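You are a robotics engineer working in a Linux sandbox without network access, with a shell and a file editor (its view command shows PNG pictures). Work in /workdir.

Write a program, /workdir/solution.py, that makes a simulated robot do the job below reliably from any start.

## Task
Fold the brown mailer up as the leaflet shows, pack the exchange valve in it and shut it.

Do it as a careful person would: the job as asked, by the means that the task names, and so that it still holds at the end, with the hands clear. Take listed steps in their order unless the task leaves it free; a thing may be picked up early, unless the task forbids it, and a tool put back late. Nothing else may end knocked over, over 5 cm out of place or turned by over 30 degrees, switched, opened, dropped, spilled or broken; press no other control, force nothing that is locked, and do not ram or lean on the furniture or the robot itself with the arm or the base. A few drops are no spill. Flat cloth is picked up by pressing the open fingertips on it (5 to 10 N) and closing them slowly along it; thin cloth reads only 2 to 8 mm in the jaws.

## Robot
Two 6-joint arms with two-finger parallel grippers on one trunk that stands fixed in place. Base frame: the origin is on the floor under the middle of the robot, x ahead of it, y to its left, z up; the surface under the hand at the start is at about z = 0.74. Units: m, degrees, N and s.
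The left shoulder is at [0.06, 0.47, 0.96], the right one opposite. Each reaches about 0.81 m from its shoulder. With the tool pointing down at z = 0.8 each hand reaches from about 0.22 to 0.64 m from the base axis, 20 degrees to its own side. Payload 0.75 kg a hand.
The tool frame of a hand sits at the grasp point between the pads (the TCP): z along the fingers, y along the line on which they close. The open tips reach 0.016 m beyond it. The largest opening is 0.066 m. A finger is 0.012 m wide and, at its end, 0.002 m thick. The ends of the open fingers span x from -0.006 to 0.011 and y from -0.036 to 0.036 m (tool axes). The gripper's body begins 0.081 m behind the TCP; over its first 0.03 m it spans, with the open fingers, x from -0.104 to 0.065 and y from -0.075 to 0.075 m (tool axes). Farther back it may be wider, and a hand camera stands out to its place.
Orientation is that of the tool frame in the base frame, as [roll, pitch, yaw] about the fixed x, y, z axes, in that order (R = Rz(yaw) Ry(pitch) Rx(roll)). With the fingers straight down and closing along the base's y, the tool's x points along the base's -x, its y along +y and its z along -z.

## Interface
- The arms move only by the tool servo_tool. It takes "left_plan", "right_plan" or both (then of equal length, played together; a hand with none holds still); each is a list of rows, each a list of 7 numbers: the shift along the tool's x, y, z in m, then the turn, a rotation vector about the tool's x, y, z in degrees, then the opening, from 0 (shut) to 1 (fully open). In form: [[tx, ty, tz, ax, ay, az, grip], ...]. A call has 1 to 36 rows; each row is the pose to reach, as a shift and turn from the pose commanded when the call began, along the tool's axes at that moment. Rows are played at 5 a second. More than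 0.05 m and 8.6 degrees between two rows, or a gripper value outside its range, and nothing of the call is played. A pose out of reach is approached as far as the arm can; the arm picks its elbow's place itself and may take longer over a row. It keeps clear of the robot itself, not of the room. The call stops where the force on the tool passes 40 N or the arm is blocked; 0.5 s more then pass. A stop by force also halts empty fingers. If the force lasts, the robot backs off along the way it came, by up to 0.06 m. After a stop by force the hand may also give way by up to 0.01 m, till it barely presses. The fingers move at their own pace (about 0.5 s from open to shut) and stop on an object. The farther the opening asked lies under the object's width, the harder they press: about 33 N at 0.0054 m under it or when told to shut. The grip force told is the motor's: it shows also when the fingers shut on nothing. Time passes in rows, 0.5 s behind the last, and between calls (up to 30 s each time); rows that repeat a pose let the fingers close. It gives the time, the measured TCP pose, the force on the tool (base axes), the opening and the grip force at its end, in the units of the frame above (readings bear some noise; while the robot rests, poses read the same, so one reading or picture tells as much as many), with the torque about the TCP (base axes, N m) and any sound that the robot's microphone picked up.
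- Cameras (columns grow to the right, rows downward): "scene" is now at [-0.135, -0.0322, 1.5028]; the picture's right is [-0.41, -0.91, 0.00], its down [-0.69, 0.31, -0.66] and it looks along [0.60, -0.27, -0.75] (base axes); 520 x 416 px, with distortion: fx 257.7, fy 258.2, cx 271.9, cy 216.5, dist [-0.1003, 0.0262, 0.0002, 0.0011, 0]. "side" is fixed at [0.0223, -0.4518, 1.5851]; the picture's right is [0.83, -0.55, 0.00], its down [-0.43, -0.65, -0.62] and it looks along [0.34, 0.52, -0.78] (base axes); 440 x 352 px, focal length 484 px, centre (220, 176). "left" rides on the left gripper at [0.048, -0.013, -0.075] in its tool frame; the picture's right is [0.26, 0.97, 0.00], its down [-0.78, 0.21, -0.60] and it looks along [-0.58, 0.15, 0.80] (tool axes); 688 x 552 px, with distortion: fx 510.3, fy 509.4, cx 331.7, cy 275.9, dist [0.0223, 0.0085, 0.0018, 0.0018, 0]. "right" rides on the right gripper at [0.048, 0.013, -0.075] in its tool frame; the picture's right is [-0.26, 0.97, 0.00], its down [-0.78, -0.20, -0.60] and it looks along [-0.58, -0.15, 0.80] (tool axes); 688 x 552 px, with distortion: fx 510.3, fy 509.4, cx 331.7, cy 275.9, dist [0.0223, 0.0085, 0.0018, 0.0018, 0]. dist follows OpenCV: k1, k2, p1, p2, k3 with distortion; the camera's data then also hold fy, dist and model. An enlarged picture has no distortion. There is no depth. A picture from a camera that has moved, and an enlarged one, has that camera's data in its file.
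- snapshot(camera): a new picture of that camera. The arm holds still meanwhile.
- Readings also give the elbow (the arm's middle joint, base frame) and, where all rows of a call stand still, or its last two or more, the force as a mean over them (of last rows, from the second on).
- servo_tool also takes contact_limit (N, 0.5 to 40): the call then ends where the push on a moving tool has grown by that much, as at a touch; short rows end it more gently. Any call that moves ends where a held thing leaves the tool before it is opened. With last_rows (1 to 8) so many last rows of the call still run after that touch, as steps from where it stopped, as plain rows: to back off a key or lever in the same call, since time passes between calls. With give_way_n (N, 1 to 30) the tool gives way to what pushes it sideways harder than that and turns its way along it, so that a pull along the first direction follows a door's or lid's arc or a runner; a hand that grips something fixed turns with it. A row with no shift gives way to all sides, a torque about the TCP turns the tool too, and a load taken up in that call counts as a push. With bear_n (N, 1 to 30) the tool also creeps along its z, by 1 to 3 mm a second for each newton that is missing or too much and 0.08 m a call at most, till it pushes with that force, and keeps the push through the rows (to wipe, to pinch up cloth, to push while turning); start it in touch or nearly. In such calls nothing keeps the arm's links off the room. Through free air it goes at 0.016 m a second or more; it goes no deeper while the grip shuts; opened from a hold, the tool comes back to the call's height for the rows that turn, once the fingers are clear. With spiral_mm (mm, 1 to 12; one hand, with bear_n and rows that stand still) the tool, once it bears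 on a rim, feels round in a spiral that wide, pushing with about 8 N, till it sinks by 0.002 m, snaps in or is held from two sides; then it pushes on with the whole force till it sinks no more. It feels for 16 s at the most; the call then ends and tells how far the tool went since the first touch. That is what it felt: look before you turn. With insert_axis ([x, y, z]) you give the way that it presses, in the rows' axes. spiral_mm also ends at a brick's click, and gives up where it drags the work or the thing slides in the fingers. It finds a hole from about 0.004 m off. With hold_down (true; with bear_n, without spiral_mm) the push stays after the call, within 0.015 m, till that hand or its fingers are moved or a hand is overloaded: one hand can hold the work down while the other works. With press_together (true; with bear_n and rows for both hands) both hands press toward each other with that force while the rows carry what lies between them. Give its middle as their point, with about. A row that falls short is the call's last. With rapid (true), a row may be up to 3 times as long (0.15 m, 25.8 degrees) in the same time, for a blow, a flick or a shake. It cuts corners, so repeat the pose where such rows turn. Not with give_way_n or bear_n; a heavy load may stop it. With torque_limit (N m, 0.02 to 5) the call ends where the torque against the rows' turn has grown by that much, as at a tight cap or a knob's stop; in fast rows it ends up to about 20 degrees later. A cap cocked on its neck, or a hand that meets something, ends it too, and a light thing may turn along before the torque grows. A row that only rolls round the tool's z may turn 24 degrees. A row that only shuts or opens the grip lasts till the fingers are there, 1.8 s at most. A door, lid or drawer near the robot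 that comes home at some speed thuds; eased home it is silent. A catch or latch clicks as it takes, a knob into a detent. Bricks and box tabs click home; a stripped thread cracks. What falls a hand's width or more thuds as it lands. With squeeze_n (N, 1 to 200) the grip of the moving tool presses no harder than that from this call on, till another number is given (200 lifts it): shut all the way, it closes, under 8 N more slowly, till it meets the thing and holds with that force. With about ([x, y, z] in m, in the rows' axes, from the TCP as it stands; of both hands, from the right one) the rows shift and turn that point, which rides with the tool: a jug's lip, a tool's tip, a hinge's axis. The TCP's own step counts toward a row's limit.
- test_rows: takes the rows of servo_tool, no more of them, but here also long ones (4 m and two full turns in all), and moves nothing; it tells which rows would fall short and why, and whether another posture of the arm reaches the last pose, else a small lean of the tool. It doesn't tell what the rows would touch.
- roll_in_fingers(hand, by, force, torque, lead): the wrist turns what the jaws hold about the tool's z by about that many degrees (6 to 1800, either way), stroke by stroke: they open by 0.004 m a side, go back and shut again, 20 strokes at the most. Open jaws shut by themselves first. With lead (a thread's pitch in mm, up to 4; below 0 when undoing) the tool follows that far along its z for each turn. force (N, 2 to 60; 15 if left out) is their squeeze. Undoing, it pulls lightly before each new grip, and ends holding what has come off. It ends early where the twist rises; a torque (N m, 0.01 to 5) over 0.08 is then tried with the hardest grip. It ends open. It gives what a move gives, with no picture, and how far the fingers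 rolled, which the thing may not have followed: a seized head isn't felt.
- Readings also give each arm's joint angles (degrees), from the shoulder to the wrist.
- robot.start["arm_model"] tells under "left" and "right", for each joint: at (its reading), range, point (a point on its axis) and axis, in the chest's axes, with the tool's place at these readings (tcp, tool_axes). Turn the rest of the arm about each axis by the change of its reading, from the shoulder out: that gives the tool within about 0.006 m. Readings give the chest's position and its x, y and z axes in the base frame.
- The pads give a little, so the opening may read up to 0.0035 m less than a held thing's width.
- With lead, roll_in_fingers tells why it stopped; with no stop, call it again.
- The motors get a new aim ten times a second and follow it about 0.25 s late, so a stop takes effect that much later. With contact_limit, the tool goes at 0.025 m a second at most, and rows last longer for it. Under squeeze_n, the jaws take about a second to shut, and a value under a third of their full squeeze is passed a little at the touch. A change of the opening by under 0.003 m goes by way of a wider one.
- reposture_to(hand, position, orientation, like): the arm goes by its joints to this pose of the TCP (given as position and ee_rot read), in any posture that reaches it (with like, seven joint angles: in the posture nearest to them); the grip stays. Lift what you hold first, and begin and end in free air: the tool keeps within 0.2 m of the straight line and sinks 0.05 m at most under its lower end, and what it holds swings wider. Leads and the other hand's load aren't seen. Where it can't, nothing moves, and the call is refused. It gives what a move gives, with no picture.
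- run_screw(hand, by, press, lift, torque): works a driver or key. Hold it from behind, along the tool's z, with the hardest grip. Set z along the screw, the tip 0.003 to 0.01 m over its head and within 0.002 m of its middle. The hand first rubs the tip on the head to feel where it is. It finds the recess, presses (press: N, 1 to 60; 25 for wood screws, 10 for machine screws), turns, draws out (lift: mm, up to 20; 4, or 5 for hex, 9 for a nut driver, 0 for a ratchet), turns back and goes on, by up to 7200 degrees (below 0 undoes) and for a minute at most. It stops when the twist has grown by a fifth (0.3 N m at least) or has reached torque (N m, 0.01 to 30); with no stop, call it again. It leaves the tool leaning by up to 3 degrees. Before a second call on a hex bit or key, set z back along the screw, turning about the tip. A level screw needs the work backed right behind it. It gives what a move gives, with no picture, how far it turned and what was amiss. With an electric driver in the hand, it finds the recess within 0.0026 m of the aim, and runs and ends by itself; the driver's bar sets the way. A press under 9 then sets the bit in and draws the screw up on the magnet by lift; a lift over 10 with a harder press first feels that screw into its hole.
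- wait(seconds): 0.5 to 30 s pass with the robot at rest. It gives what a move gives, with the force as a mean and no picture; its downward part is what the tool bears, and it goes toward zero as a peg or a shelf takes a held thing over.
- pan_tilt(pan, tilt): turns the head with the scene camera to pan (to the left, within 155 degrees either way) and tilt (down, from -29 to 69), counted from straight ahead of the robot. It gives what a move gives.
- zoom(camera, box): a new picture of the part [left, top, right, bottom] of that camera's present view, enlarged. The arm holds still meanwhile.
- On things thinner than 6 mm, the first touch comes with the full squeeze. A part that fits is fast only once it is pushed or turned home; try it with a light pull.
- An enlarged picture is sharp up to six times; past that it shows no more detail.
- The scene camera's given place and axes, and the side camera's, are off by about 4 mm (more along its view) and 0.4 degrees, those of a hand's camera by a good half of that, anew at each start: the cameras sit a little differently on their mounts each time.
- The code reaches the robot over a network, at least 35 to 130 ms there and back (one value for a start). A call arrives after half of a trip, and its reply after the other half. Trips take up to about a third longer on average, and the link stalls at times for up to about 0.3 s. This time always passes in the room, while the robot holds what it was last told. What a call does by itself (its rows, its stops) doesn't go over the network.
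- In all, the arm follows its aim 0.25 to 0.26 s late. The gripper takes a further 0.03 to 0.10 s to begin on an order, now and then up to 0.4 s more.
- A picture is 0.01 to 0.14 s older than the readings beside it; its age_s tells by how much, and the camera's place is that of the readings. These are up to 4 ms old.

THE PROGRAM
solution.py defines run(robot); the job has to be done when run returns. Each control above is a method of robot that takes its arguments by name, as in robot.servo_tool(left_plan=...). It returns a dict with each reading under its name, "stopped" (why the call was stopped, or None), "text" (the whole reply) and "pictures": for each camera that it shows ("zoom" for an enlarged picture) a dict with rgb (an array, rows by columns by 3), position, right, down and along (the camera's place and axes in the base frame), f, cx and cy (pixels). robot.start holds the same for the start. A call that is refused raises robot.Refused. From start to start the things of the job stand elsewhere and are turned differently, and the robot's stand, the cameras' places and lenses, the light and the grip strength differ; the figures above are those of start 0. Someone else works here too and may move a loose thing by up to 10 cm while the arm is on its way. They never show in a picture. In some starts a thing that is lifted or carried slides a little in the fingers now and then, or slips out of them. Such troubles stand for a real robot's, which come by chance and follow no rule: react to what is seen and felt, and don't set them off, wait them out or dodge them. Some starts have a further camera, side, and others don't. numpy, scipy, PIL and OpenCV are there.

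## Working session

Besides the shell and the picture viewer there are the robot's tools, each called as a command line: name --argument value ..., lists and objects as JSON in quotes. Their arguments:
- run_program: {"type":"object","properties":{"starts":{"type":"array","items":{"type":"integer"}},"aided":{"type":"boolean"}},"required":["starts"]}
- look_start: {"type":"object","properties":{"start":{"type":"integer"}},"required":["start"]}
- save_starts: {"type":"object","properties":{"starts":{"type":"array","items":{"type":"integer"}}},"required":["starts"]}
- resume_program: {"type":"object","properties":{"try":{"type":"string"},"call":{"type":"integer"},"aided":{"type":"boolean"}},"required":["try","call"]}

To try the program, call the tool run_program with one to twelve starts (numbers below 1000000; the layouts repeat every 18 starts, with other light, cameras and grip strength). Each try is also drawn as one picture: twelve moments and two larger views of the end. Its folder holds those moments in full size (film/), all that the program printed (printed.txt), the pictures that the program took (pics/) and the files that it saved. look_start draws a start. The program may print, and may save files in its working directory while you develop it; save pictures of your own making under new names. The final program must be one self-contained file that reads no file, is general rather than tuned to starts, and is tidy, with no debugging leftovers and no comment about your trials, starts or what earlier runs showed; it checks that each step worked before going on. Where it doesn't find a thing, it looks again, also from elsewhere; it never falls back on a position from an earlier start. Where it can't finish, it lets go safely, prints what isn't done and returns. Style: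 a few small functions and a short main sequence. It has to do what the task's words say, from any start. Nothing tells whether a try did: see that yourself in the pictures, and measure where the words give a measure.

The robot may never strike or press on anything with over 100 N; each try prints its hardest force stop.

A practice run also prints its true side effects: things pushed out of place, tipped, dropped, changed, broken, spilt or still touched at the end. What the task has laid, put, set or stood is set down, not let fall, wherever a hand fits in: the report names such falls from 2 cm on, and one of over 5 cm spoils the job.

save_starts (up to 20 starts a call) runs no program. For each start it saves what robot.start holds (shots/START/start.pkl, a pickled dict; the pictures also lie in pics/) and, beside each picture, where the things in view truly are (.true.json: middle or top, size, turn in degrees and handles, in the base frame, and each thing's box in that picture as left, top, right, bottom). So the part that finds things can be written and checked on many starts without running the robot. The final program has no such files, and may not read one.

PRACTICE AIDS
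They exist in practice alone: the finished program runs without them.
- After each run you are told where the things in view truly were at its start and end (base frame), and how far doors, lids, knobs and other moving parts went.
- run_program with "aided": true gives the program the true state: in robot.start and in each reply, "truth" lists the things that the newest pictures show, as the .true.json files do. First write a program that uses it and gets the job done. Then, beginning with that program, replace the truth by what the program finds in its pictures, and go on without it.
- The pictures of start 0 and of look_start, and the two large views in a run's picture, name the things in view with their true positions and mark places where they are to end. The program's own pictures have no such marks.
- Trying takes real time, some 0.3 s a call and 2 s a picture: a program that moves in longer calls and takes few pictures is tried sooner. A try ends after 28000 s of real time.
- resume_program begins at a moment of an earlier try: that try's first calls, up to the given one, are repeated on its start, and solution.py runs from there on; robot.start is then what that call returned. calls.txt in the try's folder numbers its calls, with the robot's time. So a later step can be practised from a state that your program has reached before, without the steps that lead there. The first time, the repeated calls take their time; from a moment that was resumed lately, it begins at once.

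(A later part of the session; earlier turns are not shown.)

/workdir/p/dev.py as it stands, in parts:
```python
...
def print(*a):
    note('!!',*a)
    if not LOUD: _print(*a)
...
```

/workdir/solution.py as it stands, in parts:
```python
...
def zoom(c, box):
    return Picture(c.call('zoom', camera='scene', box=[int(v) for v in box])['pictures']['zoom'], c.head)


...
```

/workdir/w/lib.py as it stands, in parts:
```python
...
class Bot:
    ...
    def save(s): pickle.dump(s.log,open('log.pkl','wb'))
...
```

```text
truly, at the start (base frame, m): brown mailer middle [0.3, -0.049, 0.741], turned -99.0 degrees; exchange valve middle [0.498, -0.265, 0.763], turned -148.0 degrees; brown mailer inside top [0.304, -0.05, 0.743], turned -99.0 degrees; brown mailer left outer wall middle [0.321, 0.077, 0.741], turned to -0.0 degrees (shut 90.0, open 0.0); brown mailer left wall top middle [0.326, 0.108, 0.741], turned to 0.0 degrees (shut 90.0, open 0.0); brown mailer left back ear middle [0.406, 0.056, 0.741], turned to 0.0 degrees (shut 90.0, open 0.0); brown mailer left inner wall middle [0.332, 0.14, 0.741], turned to 0.0 degrees (shut 90.0, open 0.0); brown mailer left front ear middle [0.235, 0.084, 0.741], turned to -0.0 degrees (shut 90.0, open 0.0); brown mailer right lid wing middle [0.456, -0.185, 0.741], turned to 0.0 degrees (shut 90.0, open 0.0); brown mailer back wall middle [0.387, -0.064, 0.741], turned to -0.0 degrees (shut 90.0, open 0.0); brown mailer left lid wing middle [0.491, 0.029, 0.741], turned to 0.0 degrees (shut 90.0, open 0.0); brown mailer right back ear middle [0.366, -0.183, 0.741], turned to 0.0 degrees (shut 90.0, open 0.0); brown mailer front wall middle [0.214, -0.035, 0.741], turned to 0.0 degrees (shut 90.0, open 0.0); brown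 mailer right inner wall middle [0.269, -0.238, 0.741], turned to 0.0 degrees (shut 90.0, open 0.0); brown mailer lid middle [0.472, -0.078, 0.741], turned to -0.0 degrees (shut 90.0, open 0.0); brown mailer right wall top middle [0.274, -0.207, 0.741], turned to 0.0 degrees (shut 90.0, open 0.0)
truly, at the end (base frame, m): brown mailer middle [0.405, -0.005, 0.741], turned -92.0 degrees; exchange valve middle [0.41, -0.007, 0.766], turned -92.0 degrees; brown mailer inside top [0.409, -0.005, 0.743], turned -92.0 degrees; brown mailer left wall top middle [0.408, 0.09, 0.8], turned to 89.5 degrees (shut 90.0, open 0.0); brown mailer right wall top middle [0.402, -0.1, 0.799], turned to 91.8 degrees (shut 90.0, open 0.0); brown mailer left outer wall middle [0.408, 0.094, 0.771], turned to 89.5 degrees (shut 90.0, open 0.0); brown mailer right outer wall middle [0.402, -0.103, 0.771], turned to 89.5 degrees (shut 90.0, open 0.0); brown mailer left front ear middle [0.374, 0.091, 0.77], turned to 89.5 degrees (shut 90.0, open 0.0); brown mailer right front ear middle [0.368, -0.099, 0.77], turned to 89.5 degrees (shut 90.0, open 0.0); brown mailer left inner wall middle [0.408, 0.087, 0.771], turned to 89.8 degrees (shut 90.0, open 0.0); brown mailer left lid wing middle [0.407, 0.082, 0.776], turned to 91.7 degrees (shut 90.0, open 0.0); brown mailer right inner wall middle [0.402, -0.096, 0.771], turned to 87.5 degrees (shut 90.0, open 0.0); brown mailer right lid wing middle [0.402, -0.091, 0.776], turned to 90.8 degrees (shut 90.0, open 0.0); brown mailer left back ear middle [0.44, 0.089, 0.769], turned to 89.5 degrees (shut 90.0, open 0.0); brown mailer right back ear middle [0.434, -0.101, 0.769], turned to 89.5 degrees (shut 90.0, open 0.0); brown mailer lid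 middle [0.405, -0.005, 0.797], turned to 91.1 degrees (shut 90.0, open 0.0)
truly, parts that move: brown mailer left outer wall turns from 90 (shut) to 0 (open) degrees: -0 at the start, -0 to 90.6 on the way, 89.5 at the end; brown mailer left wall top turns from 90 (shut) to 0 (open) degrees: 0 at the start, -0.4 to 98.7 on the way, 89.5 at the end; brown mailer left back ear turns from 90 (shut) to 0 (open) degrees: 0 at the start, -60.8 to 153.2 on the way, 89.5 at the end; brown mailer left inner wall turns from 90 (shut) to 0 (open) degrees: 0 at the start, 0 to 109.2 on the way, 89.8 at the end; brown mailer left front ear turns from 90 (shut) to 0 (open) degrees: -0 at the start, -28.9 to 151.2 on the way, 89.5 at the end; brown mailer right lid wing turns from 90 (shut) to 0 (open) degrees: 0 at the start, 0 to 156 on the way, 90.8 at the end; brown mailer back wall turns from 90 (shut) to 0 (open) degrees: -0 at the start, -0 to 156.9 on the way, 91.3 at the end; brown mailer left lid wing turns from 90 (shut) to 0 (open) degrees: 0 at the start, -16.4 to 156.2 on the way, 91.7 at the end
The mailer is folded, packed and shut.

start 105: the program ran to its end; ended at 980 s after 323 calls; force stops 0; side effects: none; picture: runs/098_start105/film.png
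truly, at the start (base frame, m): brown mailer middle [0.295, 0.089, 0.741], turned -109.0 degrees; exchange valve middle [0.386, -0.307, 0.763], turned 80.0 degrees; brown mailer inside top [0.299, 0.087, 0.743], turned -109.0 degrees; brown mailer back wall middle [0.378, 0.06, 0.741], turned to -0.0 degrees (shut 90.0, open 0.0); brown mailer left outer wall middle [0.336, 0.209, 0.741], turned to -0.0 degrees (shut 90.0, open 0.0); brown mailer right lid wing middle [0.427, -0.07, 0.741], turned to 0.0 degrees (shut 90.0, open 0.0); brown mailer left back ear middle [0.416, 0.176, 0.741], turned to 0.0 degrees (shut 90.0, open 0.0); brown mailer right back ear middle [0.338, -0.054, 0.741], turned to 0.0 degrees (shut 90.0, open 0.0); brown mailer front wall middle [0.212, 0.117, 0.741], turned to 0.0 degrees (shut 90.0, open 0.0); brown mailer left wall top middle [0.346, 0.24, 0.741], turned to 0.0 degrees (shut 90.0, open 0.0); brown mailer left front ear middle [0.251, 0.231, 0.741], turned to -0.0 degrees (shut 90.0, open 0.0); brown mailer lid middle [0.46, 0.033, 0.741], turned to -0.0 degrees (shut 90.0, open 0.0); brown mailer right inner wall middle [0.234, -0.093, 0.741], turned to 0.0 degrees (shut 90.0, open 0.0); brown mailer left inner wall middle [0.356, 0.27, 0.741], turned to 0.0 degrees (shut 90.0, open 0.0); brown mailer right wall top middle [0.244, -0.063, 0.741], turned to 0.0 degrees (shut 90.0, open 0.0); brown mailer right outer wall middle [0.254, -0.032, 0.741], turned to -0.0 degrees (shut 90.0, open 0.0)
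truly, at the end (base frame, m): brown mailer middle [0.409, -0.011, 0.741], turned -92.0 degrees; exchange valve middle [0.416, -0.01, 0.766], turned 88.0 degrees; brown mailer inside top [0.413, -0.011, 0.743], turned -92.0 degrees; brown mailer left wall top middle [0.412, 0.084, 0.8], turned to 87.3 degrees (shut 90.0, open 0.0); brown mailer right wall top middle [0.407, -0.107, 0.8], turned to 87.9 degrees (shut 90.0, open 0.0); brown mailer left outer wall middle [0.412, 0.087, 0.771], turned to 89.5 degrees (shut 90.0, open 0.0); brown mailer left front ear middle [0.378, 0.085, 0.77], turned to 89.5 degrees (shut 90.0, open 0.0); brown mailer right outer wall middle [0.406, -0.11, 0.771], turned to 89.5 degrees (shut 90.0, open 0.0); brown mailer left inner wall middle [0.412, 0.08, 0.771], turned to 92.0 degrees (shut 90.0, open 0.0); brown mailer left lid wing middle [0.412, 0.076, 0.776], turned to 90.1 degrees (shut 90.0, open 0.0); brown mailer right front ear middle [0.373, -0.105, 0.77], turned to 89.5 degrees (shut 90.0, open 0.0); brown mailer right inner wall middle [0.407, -0.103, 0.771], turned to 91.4 degrees (shut 90.0, open 0.0); brown mailer right lid wing middle [0.407, -0.098, 0.776], turned to 91.9 degrees (shut 90.0, open 0.0); brown mailer left back ear middle [0.444, 0.083, 0.769], turned to 89.5 degrees (shut 90.0, open 0.0); brown mailer right back ear middle [0.439, -0.107, 0.769], turned to 89.5 degrees (shut 90.0, open 0.0); brown mailer lid middle [0.41, -0.011, 0.797], turned to 91.2 degrees (shut 90.0, open 0.0)
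truly, parts that move: brown mailer back wall turns from 90 (shut) to 0 (open) degrees: -0 at the start, -0 to 156.3 on the way, 91.3 at the end; brown mailer left outer wall turns from 90 (shut) to 0 (open) degrees: -0 at the start, -0 to 90.6 on the way, 89.5 at the end; brown mailer right lid wing turns from 90 (shut) to 0 (open) degrees: 0 at the start, 0 to 155.9 on the way, 91.9 at the end; brown mailer left back ear turns from 90 (shut) to 0 (open) degrees: 0 at the start, -58.8 to 151.7 on the way, 89.5 at the end; brown mailer right back ear turns from 90 (shut) to 0 (open) degrees: 0 at the start, -58.8 to 153.5 on the way, 89.5 at the end; brown mailer front wall turns from 90 (shut) to 0 (open) degrees: 0 at the start, 0 to 148.9 on the way, 89 at the end; brown mailer left wall top turns from 90 (shut) to 0 (open) degrees: 0 at the start, -0.2 to 98.9 on the way, 87.3 at the end; brown mailer left front ear turns from 90 (shut) to 0 (open) degrees: -0 at the start, -30.2 to 150.3 on the way, 89.5 at the end
The mailer is folded, packed and shut.

start 106: the program ran to its end; ended at 1083 s after 357 calls; force stops 0; side effects: none; picture: runs/098_start106/film.png
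truly, at the start (base frame, m): brown mailer middle [0.396, 0.105, 0.741], turned -59.0 degrees; exchange valve middle [0.577, -0.202, 0.763], turned 105.0 degrees; brown mailer inside top [0.399, 0.107, 0.743], turned -59.0 degrees; brown mailer left back ear middle [0.407, 0.253, 0.741], turned to 0.0 degrees (shut 90.0, open 0.0); brown mailer left outer wall middle [0.33, 0.214, 0.741], turned to -0.0 degrees (shut 90.0, open 0.0); brown mailer left wall top middle [0.313, 0.241, 0.741], turned to 0.0 degrees (shut 90.0, open 0.0); brown mailer left inner wall middle [0.296, 0.268, 0.741], turned to 0.0 degrees (shut 90.0, open 0.0); brown mailer back wall middle [0.471, 0.151, 0.741], turned to -0.0 degrees (shut 90.0, open 0.0); brown mailer left lid wing middle [0.489, 0.289, 0.741], turned to 0.0 degrees (shut 90.0, open 0.0); brown mailer left front ear middle [0.259, 0.163, 0.741], turned to -0.0 degrees (shut 90.0, open 0.0); brown mailer lid middle [0.545, 0.196, 0.741], turned to -0.0 degrees (shut 90.0, open 0.0); brown mailer front wall middle [0.321, 0.059, 0.741], turned to 0.0 degrees (shut 90.0, open 0.0); brown mailer right front ear middle [0.385, -0.044, 0.741], turned to -0.0 degrees (shut 90.0, open 0.0); brown mailer right wall top middle [0.479, -0.032, 0.741], turned to 0.0 degrees (shut 90.0, open 0.0); brown mailer right inner wall middle [0.496, -0.059, 0.741], turned to 0.0 degrees (shut 90.0, open 0.0); brown mailer right back ear middle [0.533, 0.046, 0.741], turned to 0.0 degrees (shut 90.0, open 0.0)
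truly, at the end (base frame, m): brown mailer middle [0.404, -0.01, 0.741], turned -92.0 degrees; exchange valve middle [0.412, -0.01, 0.766], turned 86.0 degrees; brown mailer inside top [0.408, -0.01, 0.743], turned -92.0 degrees; brown mailer left wall top middle [0.407, 0.085, 0.8], turned to 89.5 degrees (shut 90.0, open 0.0); brown mailer right wall top middle [0.402, -0.105, 0.8], turned to 87.7 degrees (shut 90.0, open 0.0); brown mailer left outer wall middle [0.407, 0.088, 0.771], turned to 89.5 degrees (shut 90.0, open 0.0); brown mailer left front ear middle [0.374, 0.086, 0.77], turned to 89.5 degrees (shut 90.0, open 0.0); brown mailer right outer wall middle [0.402, -0.109, 0.771], turned to 89.5 degrees (shut 90.0, open 0.0); brown mailer left inner wall middle [0.407, 0.081, 0.771], turned to 89.8 degrees (shut 90.0, open 0.0); brown mailer left lid wing middle [0.407, 0.076, 0.776], turned to 91.7 degrees (shut 90.0, open 0.0); brown mailer right front ear middle [0.368, -0.104, 0.77], turned to 89.5 degrees (shut 90.0, open 0.0); brown mailer right inner wall middle [0.402, -0.101, 0.771], turned to 91.6 degrees (shut 90.0, open 0.0); brown mailer left back ear middle [0.44, 0.084, 0.769], turned to 89.5 degrees (shut 90.0, open 0.0); brown mailer right lid wing middle [0.402, -0.096, 0.776], turned to 91.8 degrees (shut 90.0, open 0.0); brown mailer right back ear middle [0.434, -0.106, 0.769], turned to 89.5 degrees (shut 90.0, open 0.0); brown mailer lid middle [0.405, -0.01, 0.797], turned to 91.2 degrees (shut 90.0, open 0.0)
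truly, parts that move: brown mailer left back ear turns from 90 (shut) to 0 (open) degrees: 0 at the start, -60.2 to 152.3 on the way, 89.5 at the end; brown mailer left outer wall turns from 90 (shut) to 0 (open) degrees: -0 at the start, -0 to 90.6 on the way, 89.5 at the end; brown mailer left wall top turns from 90 (shut) to 0 (open) degrees: 0 at the start, 0 to 99 on the way, 89.5 at the end; brown mailer left inner wall turns from 90 (shut) to 0 (open) degrees: 0 at the start, 0 to 106.4 on the way, 89.8 at the end; brown mailer back wall turns from 90 (shut) to 0 (open) degrees: -0 at the start, -0 to 156.7 on the way, 91.3 at the end; brown mailer left lid wing turns from 90 (shut) to 0 (open) degrees: 0 at the start, -16.9 to 156.8 on the way, 91.7 at the end; brown mailer left front ear turns from 90 (shut) to 0 (open) degrees: -0 at the start, -30.6 to 149.8 on the way, 89.5 at the end; brown mailer lid turns from 90 (shut) to 0 (open) degrees: -0 at the start, -5.6 to 91.2 on the way, 91.2 at the end
The mailer is folded, packed and shut.

start 107: the program ran to its end; ended at 968 s after 310 calls; force stops 0; side effects: none; picture: runs/098_start107/film.png
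truly, at the start (base frame, m): brown mailer middle [0.281, 0.025, 0.741], turned -84.0 degrees; exchange valve middle [0.452, -0.28, 0.763], turned -82.0 degrees; brown mailer inside top [0.285, 0.026, 0.743], turned -84.0 degrees; brown mailer right inner wall middle [0.301, -0.165, 0.741], turned to 0.0 degrees (shut 90.0, open 0.0); brown mailer right wall top middle [0.297, -0.134, 0.741], turned to 0.0 degrees (shut 90.0, open 0.0); brown mailer back wall middle [0.369, 0.034, 0.741], turned to -0.0 degrees (shut 90.0, open 0.0); brown mailer right back ear middle [0.38, -0.086, 0.741], turned to 0.0 degrees (shut 90.0, open 0.0); brown mailer left back ear middle [0.355, 0.155, 0.741], turned to 0.0 degrees (shut 90.0, open 0.0); brown mailer right outer wall middle [0.294, -0.102, 0.741], turned to -0.0 degrees (shut 90.0, open 0.0); brown mailer left outer wall middle [0.268, 0.152, 0.741], turned to -0.0 degrees (shut 90.0, open 0.0); brown mailer lid middle [0.454, 0.043, 0.741], turned to -0.0 degrees (shut 90.0, open 0.0); brown mailer left lid wing middle [0.444, 0.151, 0.741], turned to 0.0 degrees (shut 90.0, open 0.0); brown mailer left wall top middle [0.264, 0.184, 0.741], turned to 0.0 degrees (shut 90.0, open 0.0); brown mailer right lid wing middle [0.467, -0.064, 0.741], turned to 0.0 degrees (shut 90.0, open 0.0); brown mailer right front ear middle [0.207, -0.104, 0.741], turned to -0.0 degrees (shut 90.0, open 0.0); brown mailer front wall middle [0.194, 0.016, 0.741], turned to 0.0 degrees (shut 90.0, open 0.0)
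truly, at the end (base frame, m): brown mailer middle [0.411, 0.005, 0.741], turned -92.0 degrees; exchange valve middle [0.415, 0.007, 0.766], turned -91.0 degrees; brown mailer inside top [0.415, 0.005, 0.743], turned -92.0 degrees; brown mailer left wall top middle [0.414, 0.1, 0.799], turned to 91.0 degrees (shut 90.0, open 0.0); brown mailer right wall top middle [0.408, -0.091, 0.8], turned to 86.9 degrees (shut 90.0, open 0.0); brown mailer left outer wall middle [0.414, 0.103, 0.771], turned to 89.5 degrees (shut 90.0, open 0.0); brown mailer left front ear middle [0.381, 0.101, 0.77], turned to 89.5 degrees (shut 90.0, open 0.0); brown mailer right outer wall middle [0.408, -0.094, 0.771], turned to 89.5 degrees (shut 90.0, open 0.0); brown mailer left inner wall middle [0.414, 0.096, 0.771], turned to 88.3 degrees (shut 90.0, open 0.0); brown mailer left lid wing middle [0.414, 0.091, 0.776], turned to 91.4 degrees (shut 90.0, open 0.0); brown mailer right inner wall middle [0.409, -0.087, 0.771], turned to 92.3 degrees (shut 90.0, open 0.0); brown mailer right lid wing middle [0.409, -0.082, 0.776], turned to 91.5 degrees (shut 90.0, open 0.0); brown mailer left back ear middle [0.446, 0.099, 0.769], turned to 89.5 degrees (shut 90.0, open 0.0); brown mailer right back ear middle [0.441, -0.091, 0.769], turned to 89.5 degrees (shut 90.0, open 0.0); brown mailer lid middle [0.412, 0.005, 0.797], turned to 91.2 degrees (shut 90.0, open 0.0); brown mailer front wall middle [0.352, 0.006, 0.77], turned to 89.0 degrees (shut 90.0, open 0.0)
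truly, parts that move: brown mailer right inner wall turns from 90 (shut) to 0 (open) degrees: 0 at the start, 0 to 99.1 on the way, 92.3 at the end; brown mailer right wall top turns from 90 (shut) to 0 (open) degrees: 0 at the start, -0.2 to 98.6 on the way, 86.9 at the end; brown mailer back wall turns from 90 (shut) to 0 (open) degrees: -0 at the start, -0 to 155.9 on the way, 91.3 at the end; brown mailer right back ear turns from 90 (shut) to 0 (open) degrees: 0 at the start, -57.6 to 152.9 on the way, 89.5 at the end; brown mailer left back ear turns from 90 (shut) to 0 (open) degrees: 0 at the start, -57.6 to 153.7 on the way, 89.5 at the end; brown mailer right outer wall turns from 90 (shut) to 0 (open) degrees: -0 at the start, -0 to 90.6 on the way, 89.5 at the end; brown mailer left outer wall turns from 90 (shut) to 0 (open) degrees: -0 at the start, -0 to 90.6 on the way, 89.5 at the end; brown mailer lid turns from 90 (shut) to 0 (open) degrees: -0 at the start, -4.6 to 91.2 on the way, 91.2 at the end
The mailer is folded, packed and shut.

start 108: the program ran to its end; ended at 1005 s after 335 calls; force stops 0; side effects: none; picture: runs/098_start108/film.png
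truly, at the start (base frame, m): brown mailer middle [0.287, -0.005, 0.741], turned -66.0 degrees; exchange valve middle [0.435, -0.263, 0.763], turned -63.0 degrees; brown mailer inside top [0.29, -0.003, 0.743], turned -66.0 degrees; brown mailer back wall middle [0.367, 0.031, 0.741], turned to -0.0 degrees (shut 90.0, open 0.0); brown mailer left back ear middle [0.317, 0.141, 0.741], turned to 0.0 degrees (shut 90.0, open 0.0); brown mailer left lid wing middle [0.403, 0.166, 0.741], turned to 0.0 degrees (shut 90.0, open 0.0); brown mailer lid middle [0.446, 0.066, 0.741], turned to -0.0 degrees (shut 90.0, open 0.0); brown mailer left outer wall middle [0.235, 0.112, 0.741], turned to -0.0 degrees (shut 90.0, open 0.0); brown mailer left wall top middle [0.222, 0.141, 0.741], turned to 0.0 degrees (shut 90.0, open 0.0); brown mailer left inner wall middle [0.209, 0.171, 0.741], turned to 0.0 degrees (shut 90.0, open 0.0); brown mailer tuck flap middle [0.522, 0.1, 0.741], turned to -0.0 degrees (shut 90.0, open 0.0); brown mailer right back ear middle [0.415, -0.08, 0.741], turned to 0.0 degrees (shut 90.0, open 0.0); brown mailer front wall middle [0.206, -0.04, 0.741], turned to 0.0 degrees (shut 90.0, open 0.0); brown mailer right lid wing middle [0.491, -0.032, 0.741], turned to 0.0 degrees (shut 90.0, open 0.0); brown mailer right outer wall middle [0.338, -0.121, 0.741], turned to -0.0 degrees (shut 90.0, open 0.0); brown mailer right inner wall middle [0.365, -0.18, 0.741], turned to 0.0 degrees (shut 90.0, open 0.0)
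truly, at the end (base frame, m): brown mailer middle [0.405, -0.008, 0.741], turned -93.0 degrees; exchange valve middle [0.411, -0.005, 0.766], turned -93.0 degrees; brown mailer inside top [0.409, -0.008, 0.743], turned -93.0 degrees; brown mailer left wall top middle [0.409, 0.087, 0.8], turned to 88.6 degrees (shut 90.0, open 0.0); brown mailer right wall top middle [0.4, -0.103, 0.8], turned to 88.4 degrees (shut 90.0, open 0.0); brown mailer left outer wall middle [0.41, 0.09, 0.771], turned to 89.5 degrees (shut 90.0, open 0.0); brown mailer right outer wall middle [0.4, -0.106, 0.771], turned to 89.5 degrees (shut 90.0, open 0.0); brown mailer left inner wall middle [0.409, 0.083, 0.771], turned to 90.7 degrees (shut 90.0, open 0.0); brown mailer left lid wing middle [0.409, 0.078, 0.776], turned to 90.9 degrees (shut 90.0, open 0.0); brown mailer right front ear middle [0.366, -0.101, 0.77], turned to 89.5 degrees (shut 90.0, open 0.0); brown mailer right inner wall middle [0.4, -0.099, 0.771], turned to 90.8 degrees (shut 90.0, open 0.0); brown mailer left back ear middle [0.442, 0.085, 0.769], turned to 89.5 degrees (shut 90.0, open 0.0); brown mailer right lid wing middle [0.4, -0.094, 0.776], turned to 92.4 degrees (shut 90.0, open 0.0); brown mailer right back ear middle [0.432, -0.105, 0.769], turned to 89.5 degrees (shut 90.0, open 0.0); brown mailer lid middle [0.405, -0.008, 0.797], turned to 91.1 degrees (shut 90.0, open 0.0); brown mailer front wall middle [0.345, -0.005, 0.77], turned to 89.0 degrees (shut 90.0, open 0.0)
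truly, parts that move: brown mailer back wall turns from 90 (shut) to 0 (open) degrees: -0 at the start, -0 to 156.4 on the way, 91.3 at the end; brown mailer left back ear turns from 90 (shut) to 0 (open) degrees: 0 at the start, -59.2 to 154.5 on the way, 89.5 at the end; brown mailer left lid wing turns from 90 (shut) to 0 (open) degrees: 0 at the start, -15.6 to 154.3 on the way, 90.9 at the end; brown mailer lid turns from 90 (shut) to 0 (open) degrees: -0 at the start, -4.9 to 91.1 on the way, 91.1 at the end; brown mailer left outer wall turns from 90 (shut) to 0 (open) degrees: -0 at the start, -0 to 90.7 on the way, 89.5 at the end; brown mailer left wall top turns from 90 (shut) to 0 (open) degrees: 0 at the start, -0.1 to 98.8 on the way, 88.6 at the end; brown mailer left inner wall turns from 90 (shut) to 0 (open) degrees: 0 at the start, 0 to 107.5 on the way, 90.7 at the end; brown mailer tuck flap turns from 90 (shut) to 0 (open) degrees: -0 at the start, -0.6 to 115.4 on the way, 88.5 at the end
pack the valve: a hand has lost its hold
The mailer is folded, packed and shut.
```

```bash
cd /workdir
python - <<'E'
import glob
from PIL import Image,ImageDraw
ds=sorted(glob.glob('runs/098_start*'),key=lambda d:int(d.split('start')[1]))
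W,H=280,224
out=Image.new('RGB',(W*5,H*4))
for i,d in enumerate(ds):
    im=Image.open(sorted(glob.glob(d+'/pics/*zoom.png'))[-1]).convert('RGB'); w,h=im.size
    im=im.crop((int(w*.25),int(h*.42),int(w*.75),int(h*.92))).resize((W,H),Image.LANCZOS)
    ImageDraw.Draw(im).text((4,4),d.split('/')[1],fill=(255,255,0)); out.paste(im,((i%5)*W,(i//5)*2*H))
    im=Image.open(sorted(glob.glob(d+'/pics/*right.png'))[-1]).convert('RGB').crop((190,70,540,350)).rotate(180).resize((W,H),Image.LANCZOS)
    out.paste(im,((i%5)*W,(i//5)*2*H+H))
    print(d,' '.join(l.split()[3][:4] for l in open(d+'/calls.txt').readlines()[-20:]))
out.save('w/a.png')
E
cmp solution.py final_098.py && echo same
```

```text
runs/098_start99 wait serv serv zoom repo serv repo serv serv serv serv serv serv wait serv wait zoom repo serv snap
runs/098_start100 wait serv serv zoom repo serv repo serv serv serv serv serv serv wait serv wait zoom repo serv snap
runs/098_start101 serv serv zoom repo repo serv repo serv serv serv serv serv serv wait serv wait zoom repo serv snap
runs/098_start102 wait serv serv zoom repo serv repo serv serv serv serv serv serv wait serv wait zoom repo serv snap
runs/098_start103 wait serv serv zoom repo serv repo serv serv serv serv serv serv wait serv wait zoom repo serv snap
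runs/098_start104 wait serv serv zoom repo serv repo serv serv serv serv serv serv wait serv wait zoom repo serv snap
runs/098_start105 wait serv serv zoom repo serv repo serv serv serv serv serv serv wait serv wait zoom repo serv snap
runs/098_start106 wait serv serv zoom repo serv repo serv serv serv serv serv serv wait serv wait zoom repo serv snap
runs/098_start107 wait serv serv zoom repo serv repo serv serv serv serv serv serv wait serv wait zoom repo serv snap
runs/098_start108 wait serv serv zoom repo serv repo serv serv serv serv serv serv wait serv wait zoom repo serv snap
same
```

View /workdir/w/a.png

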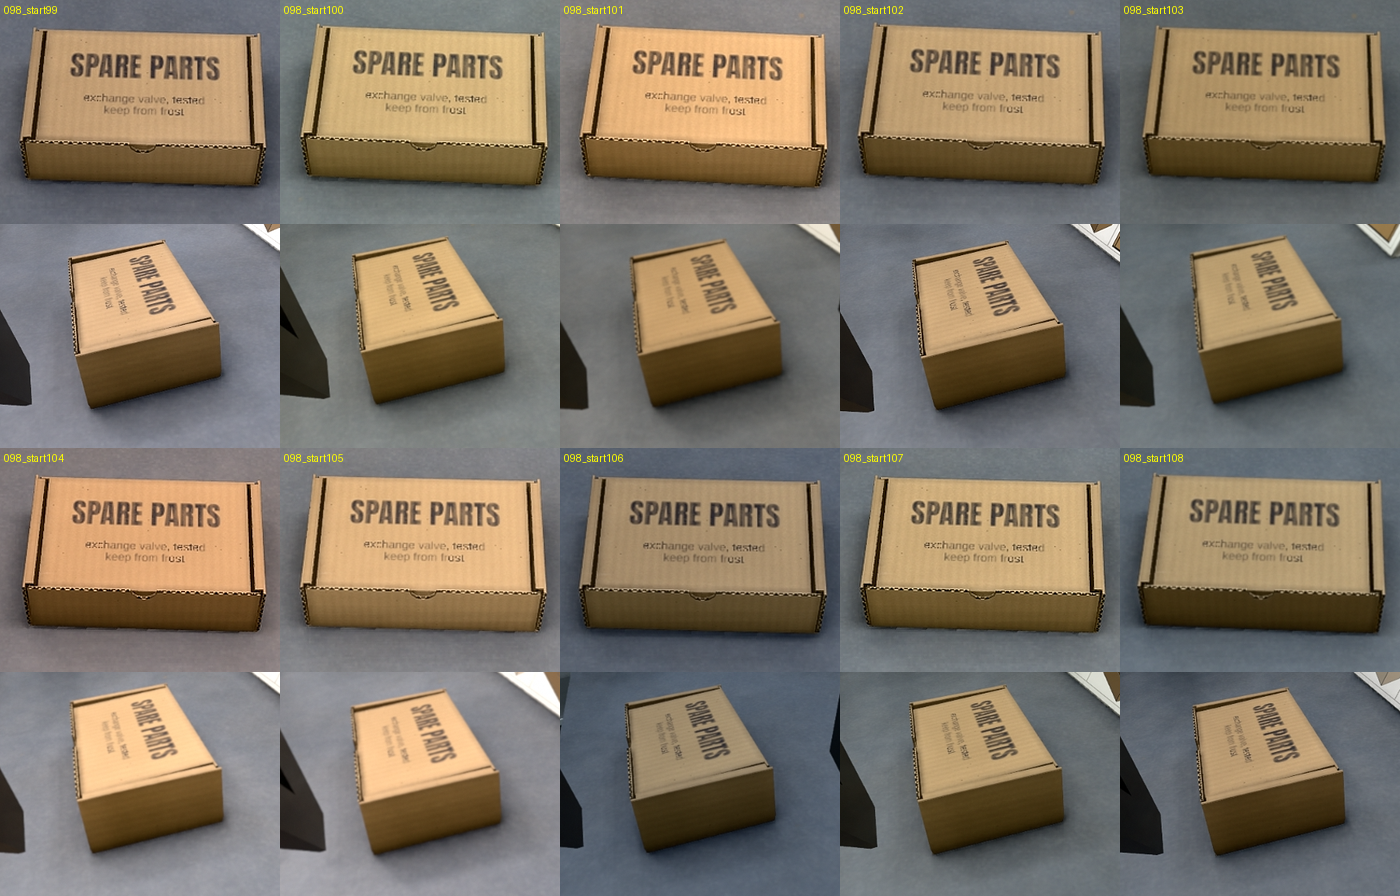

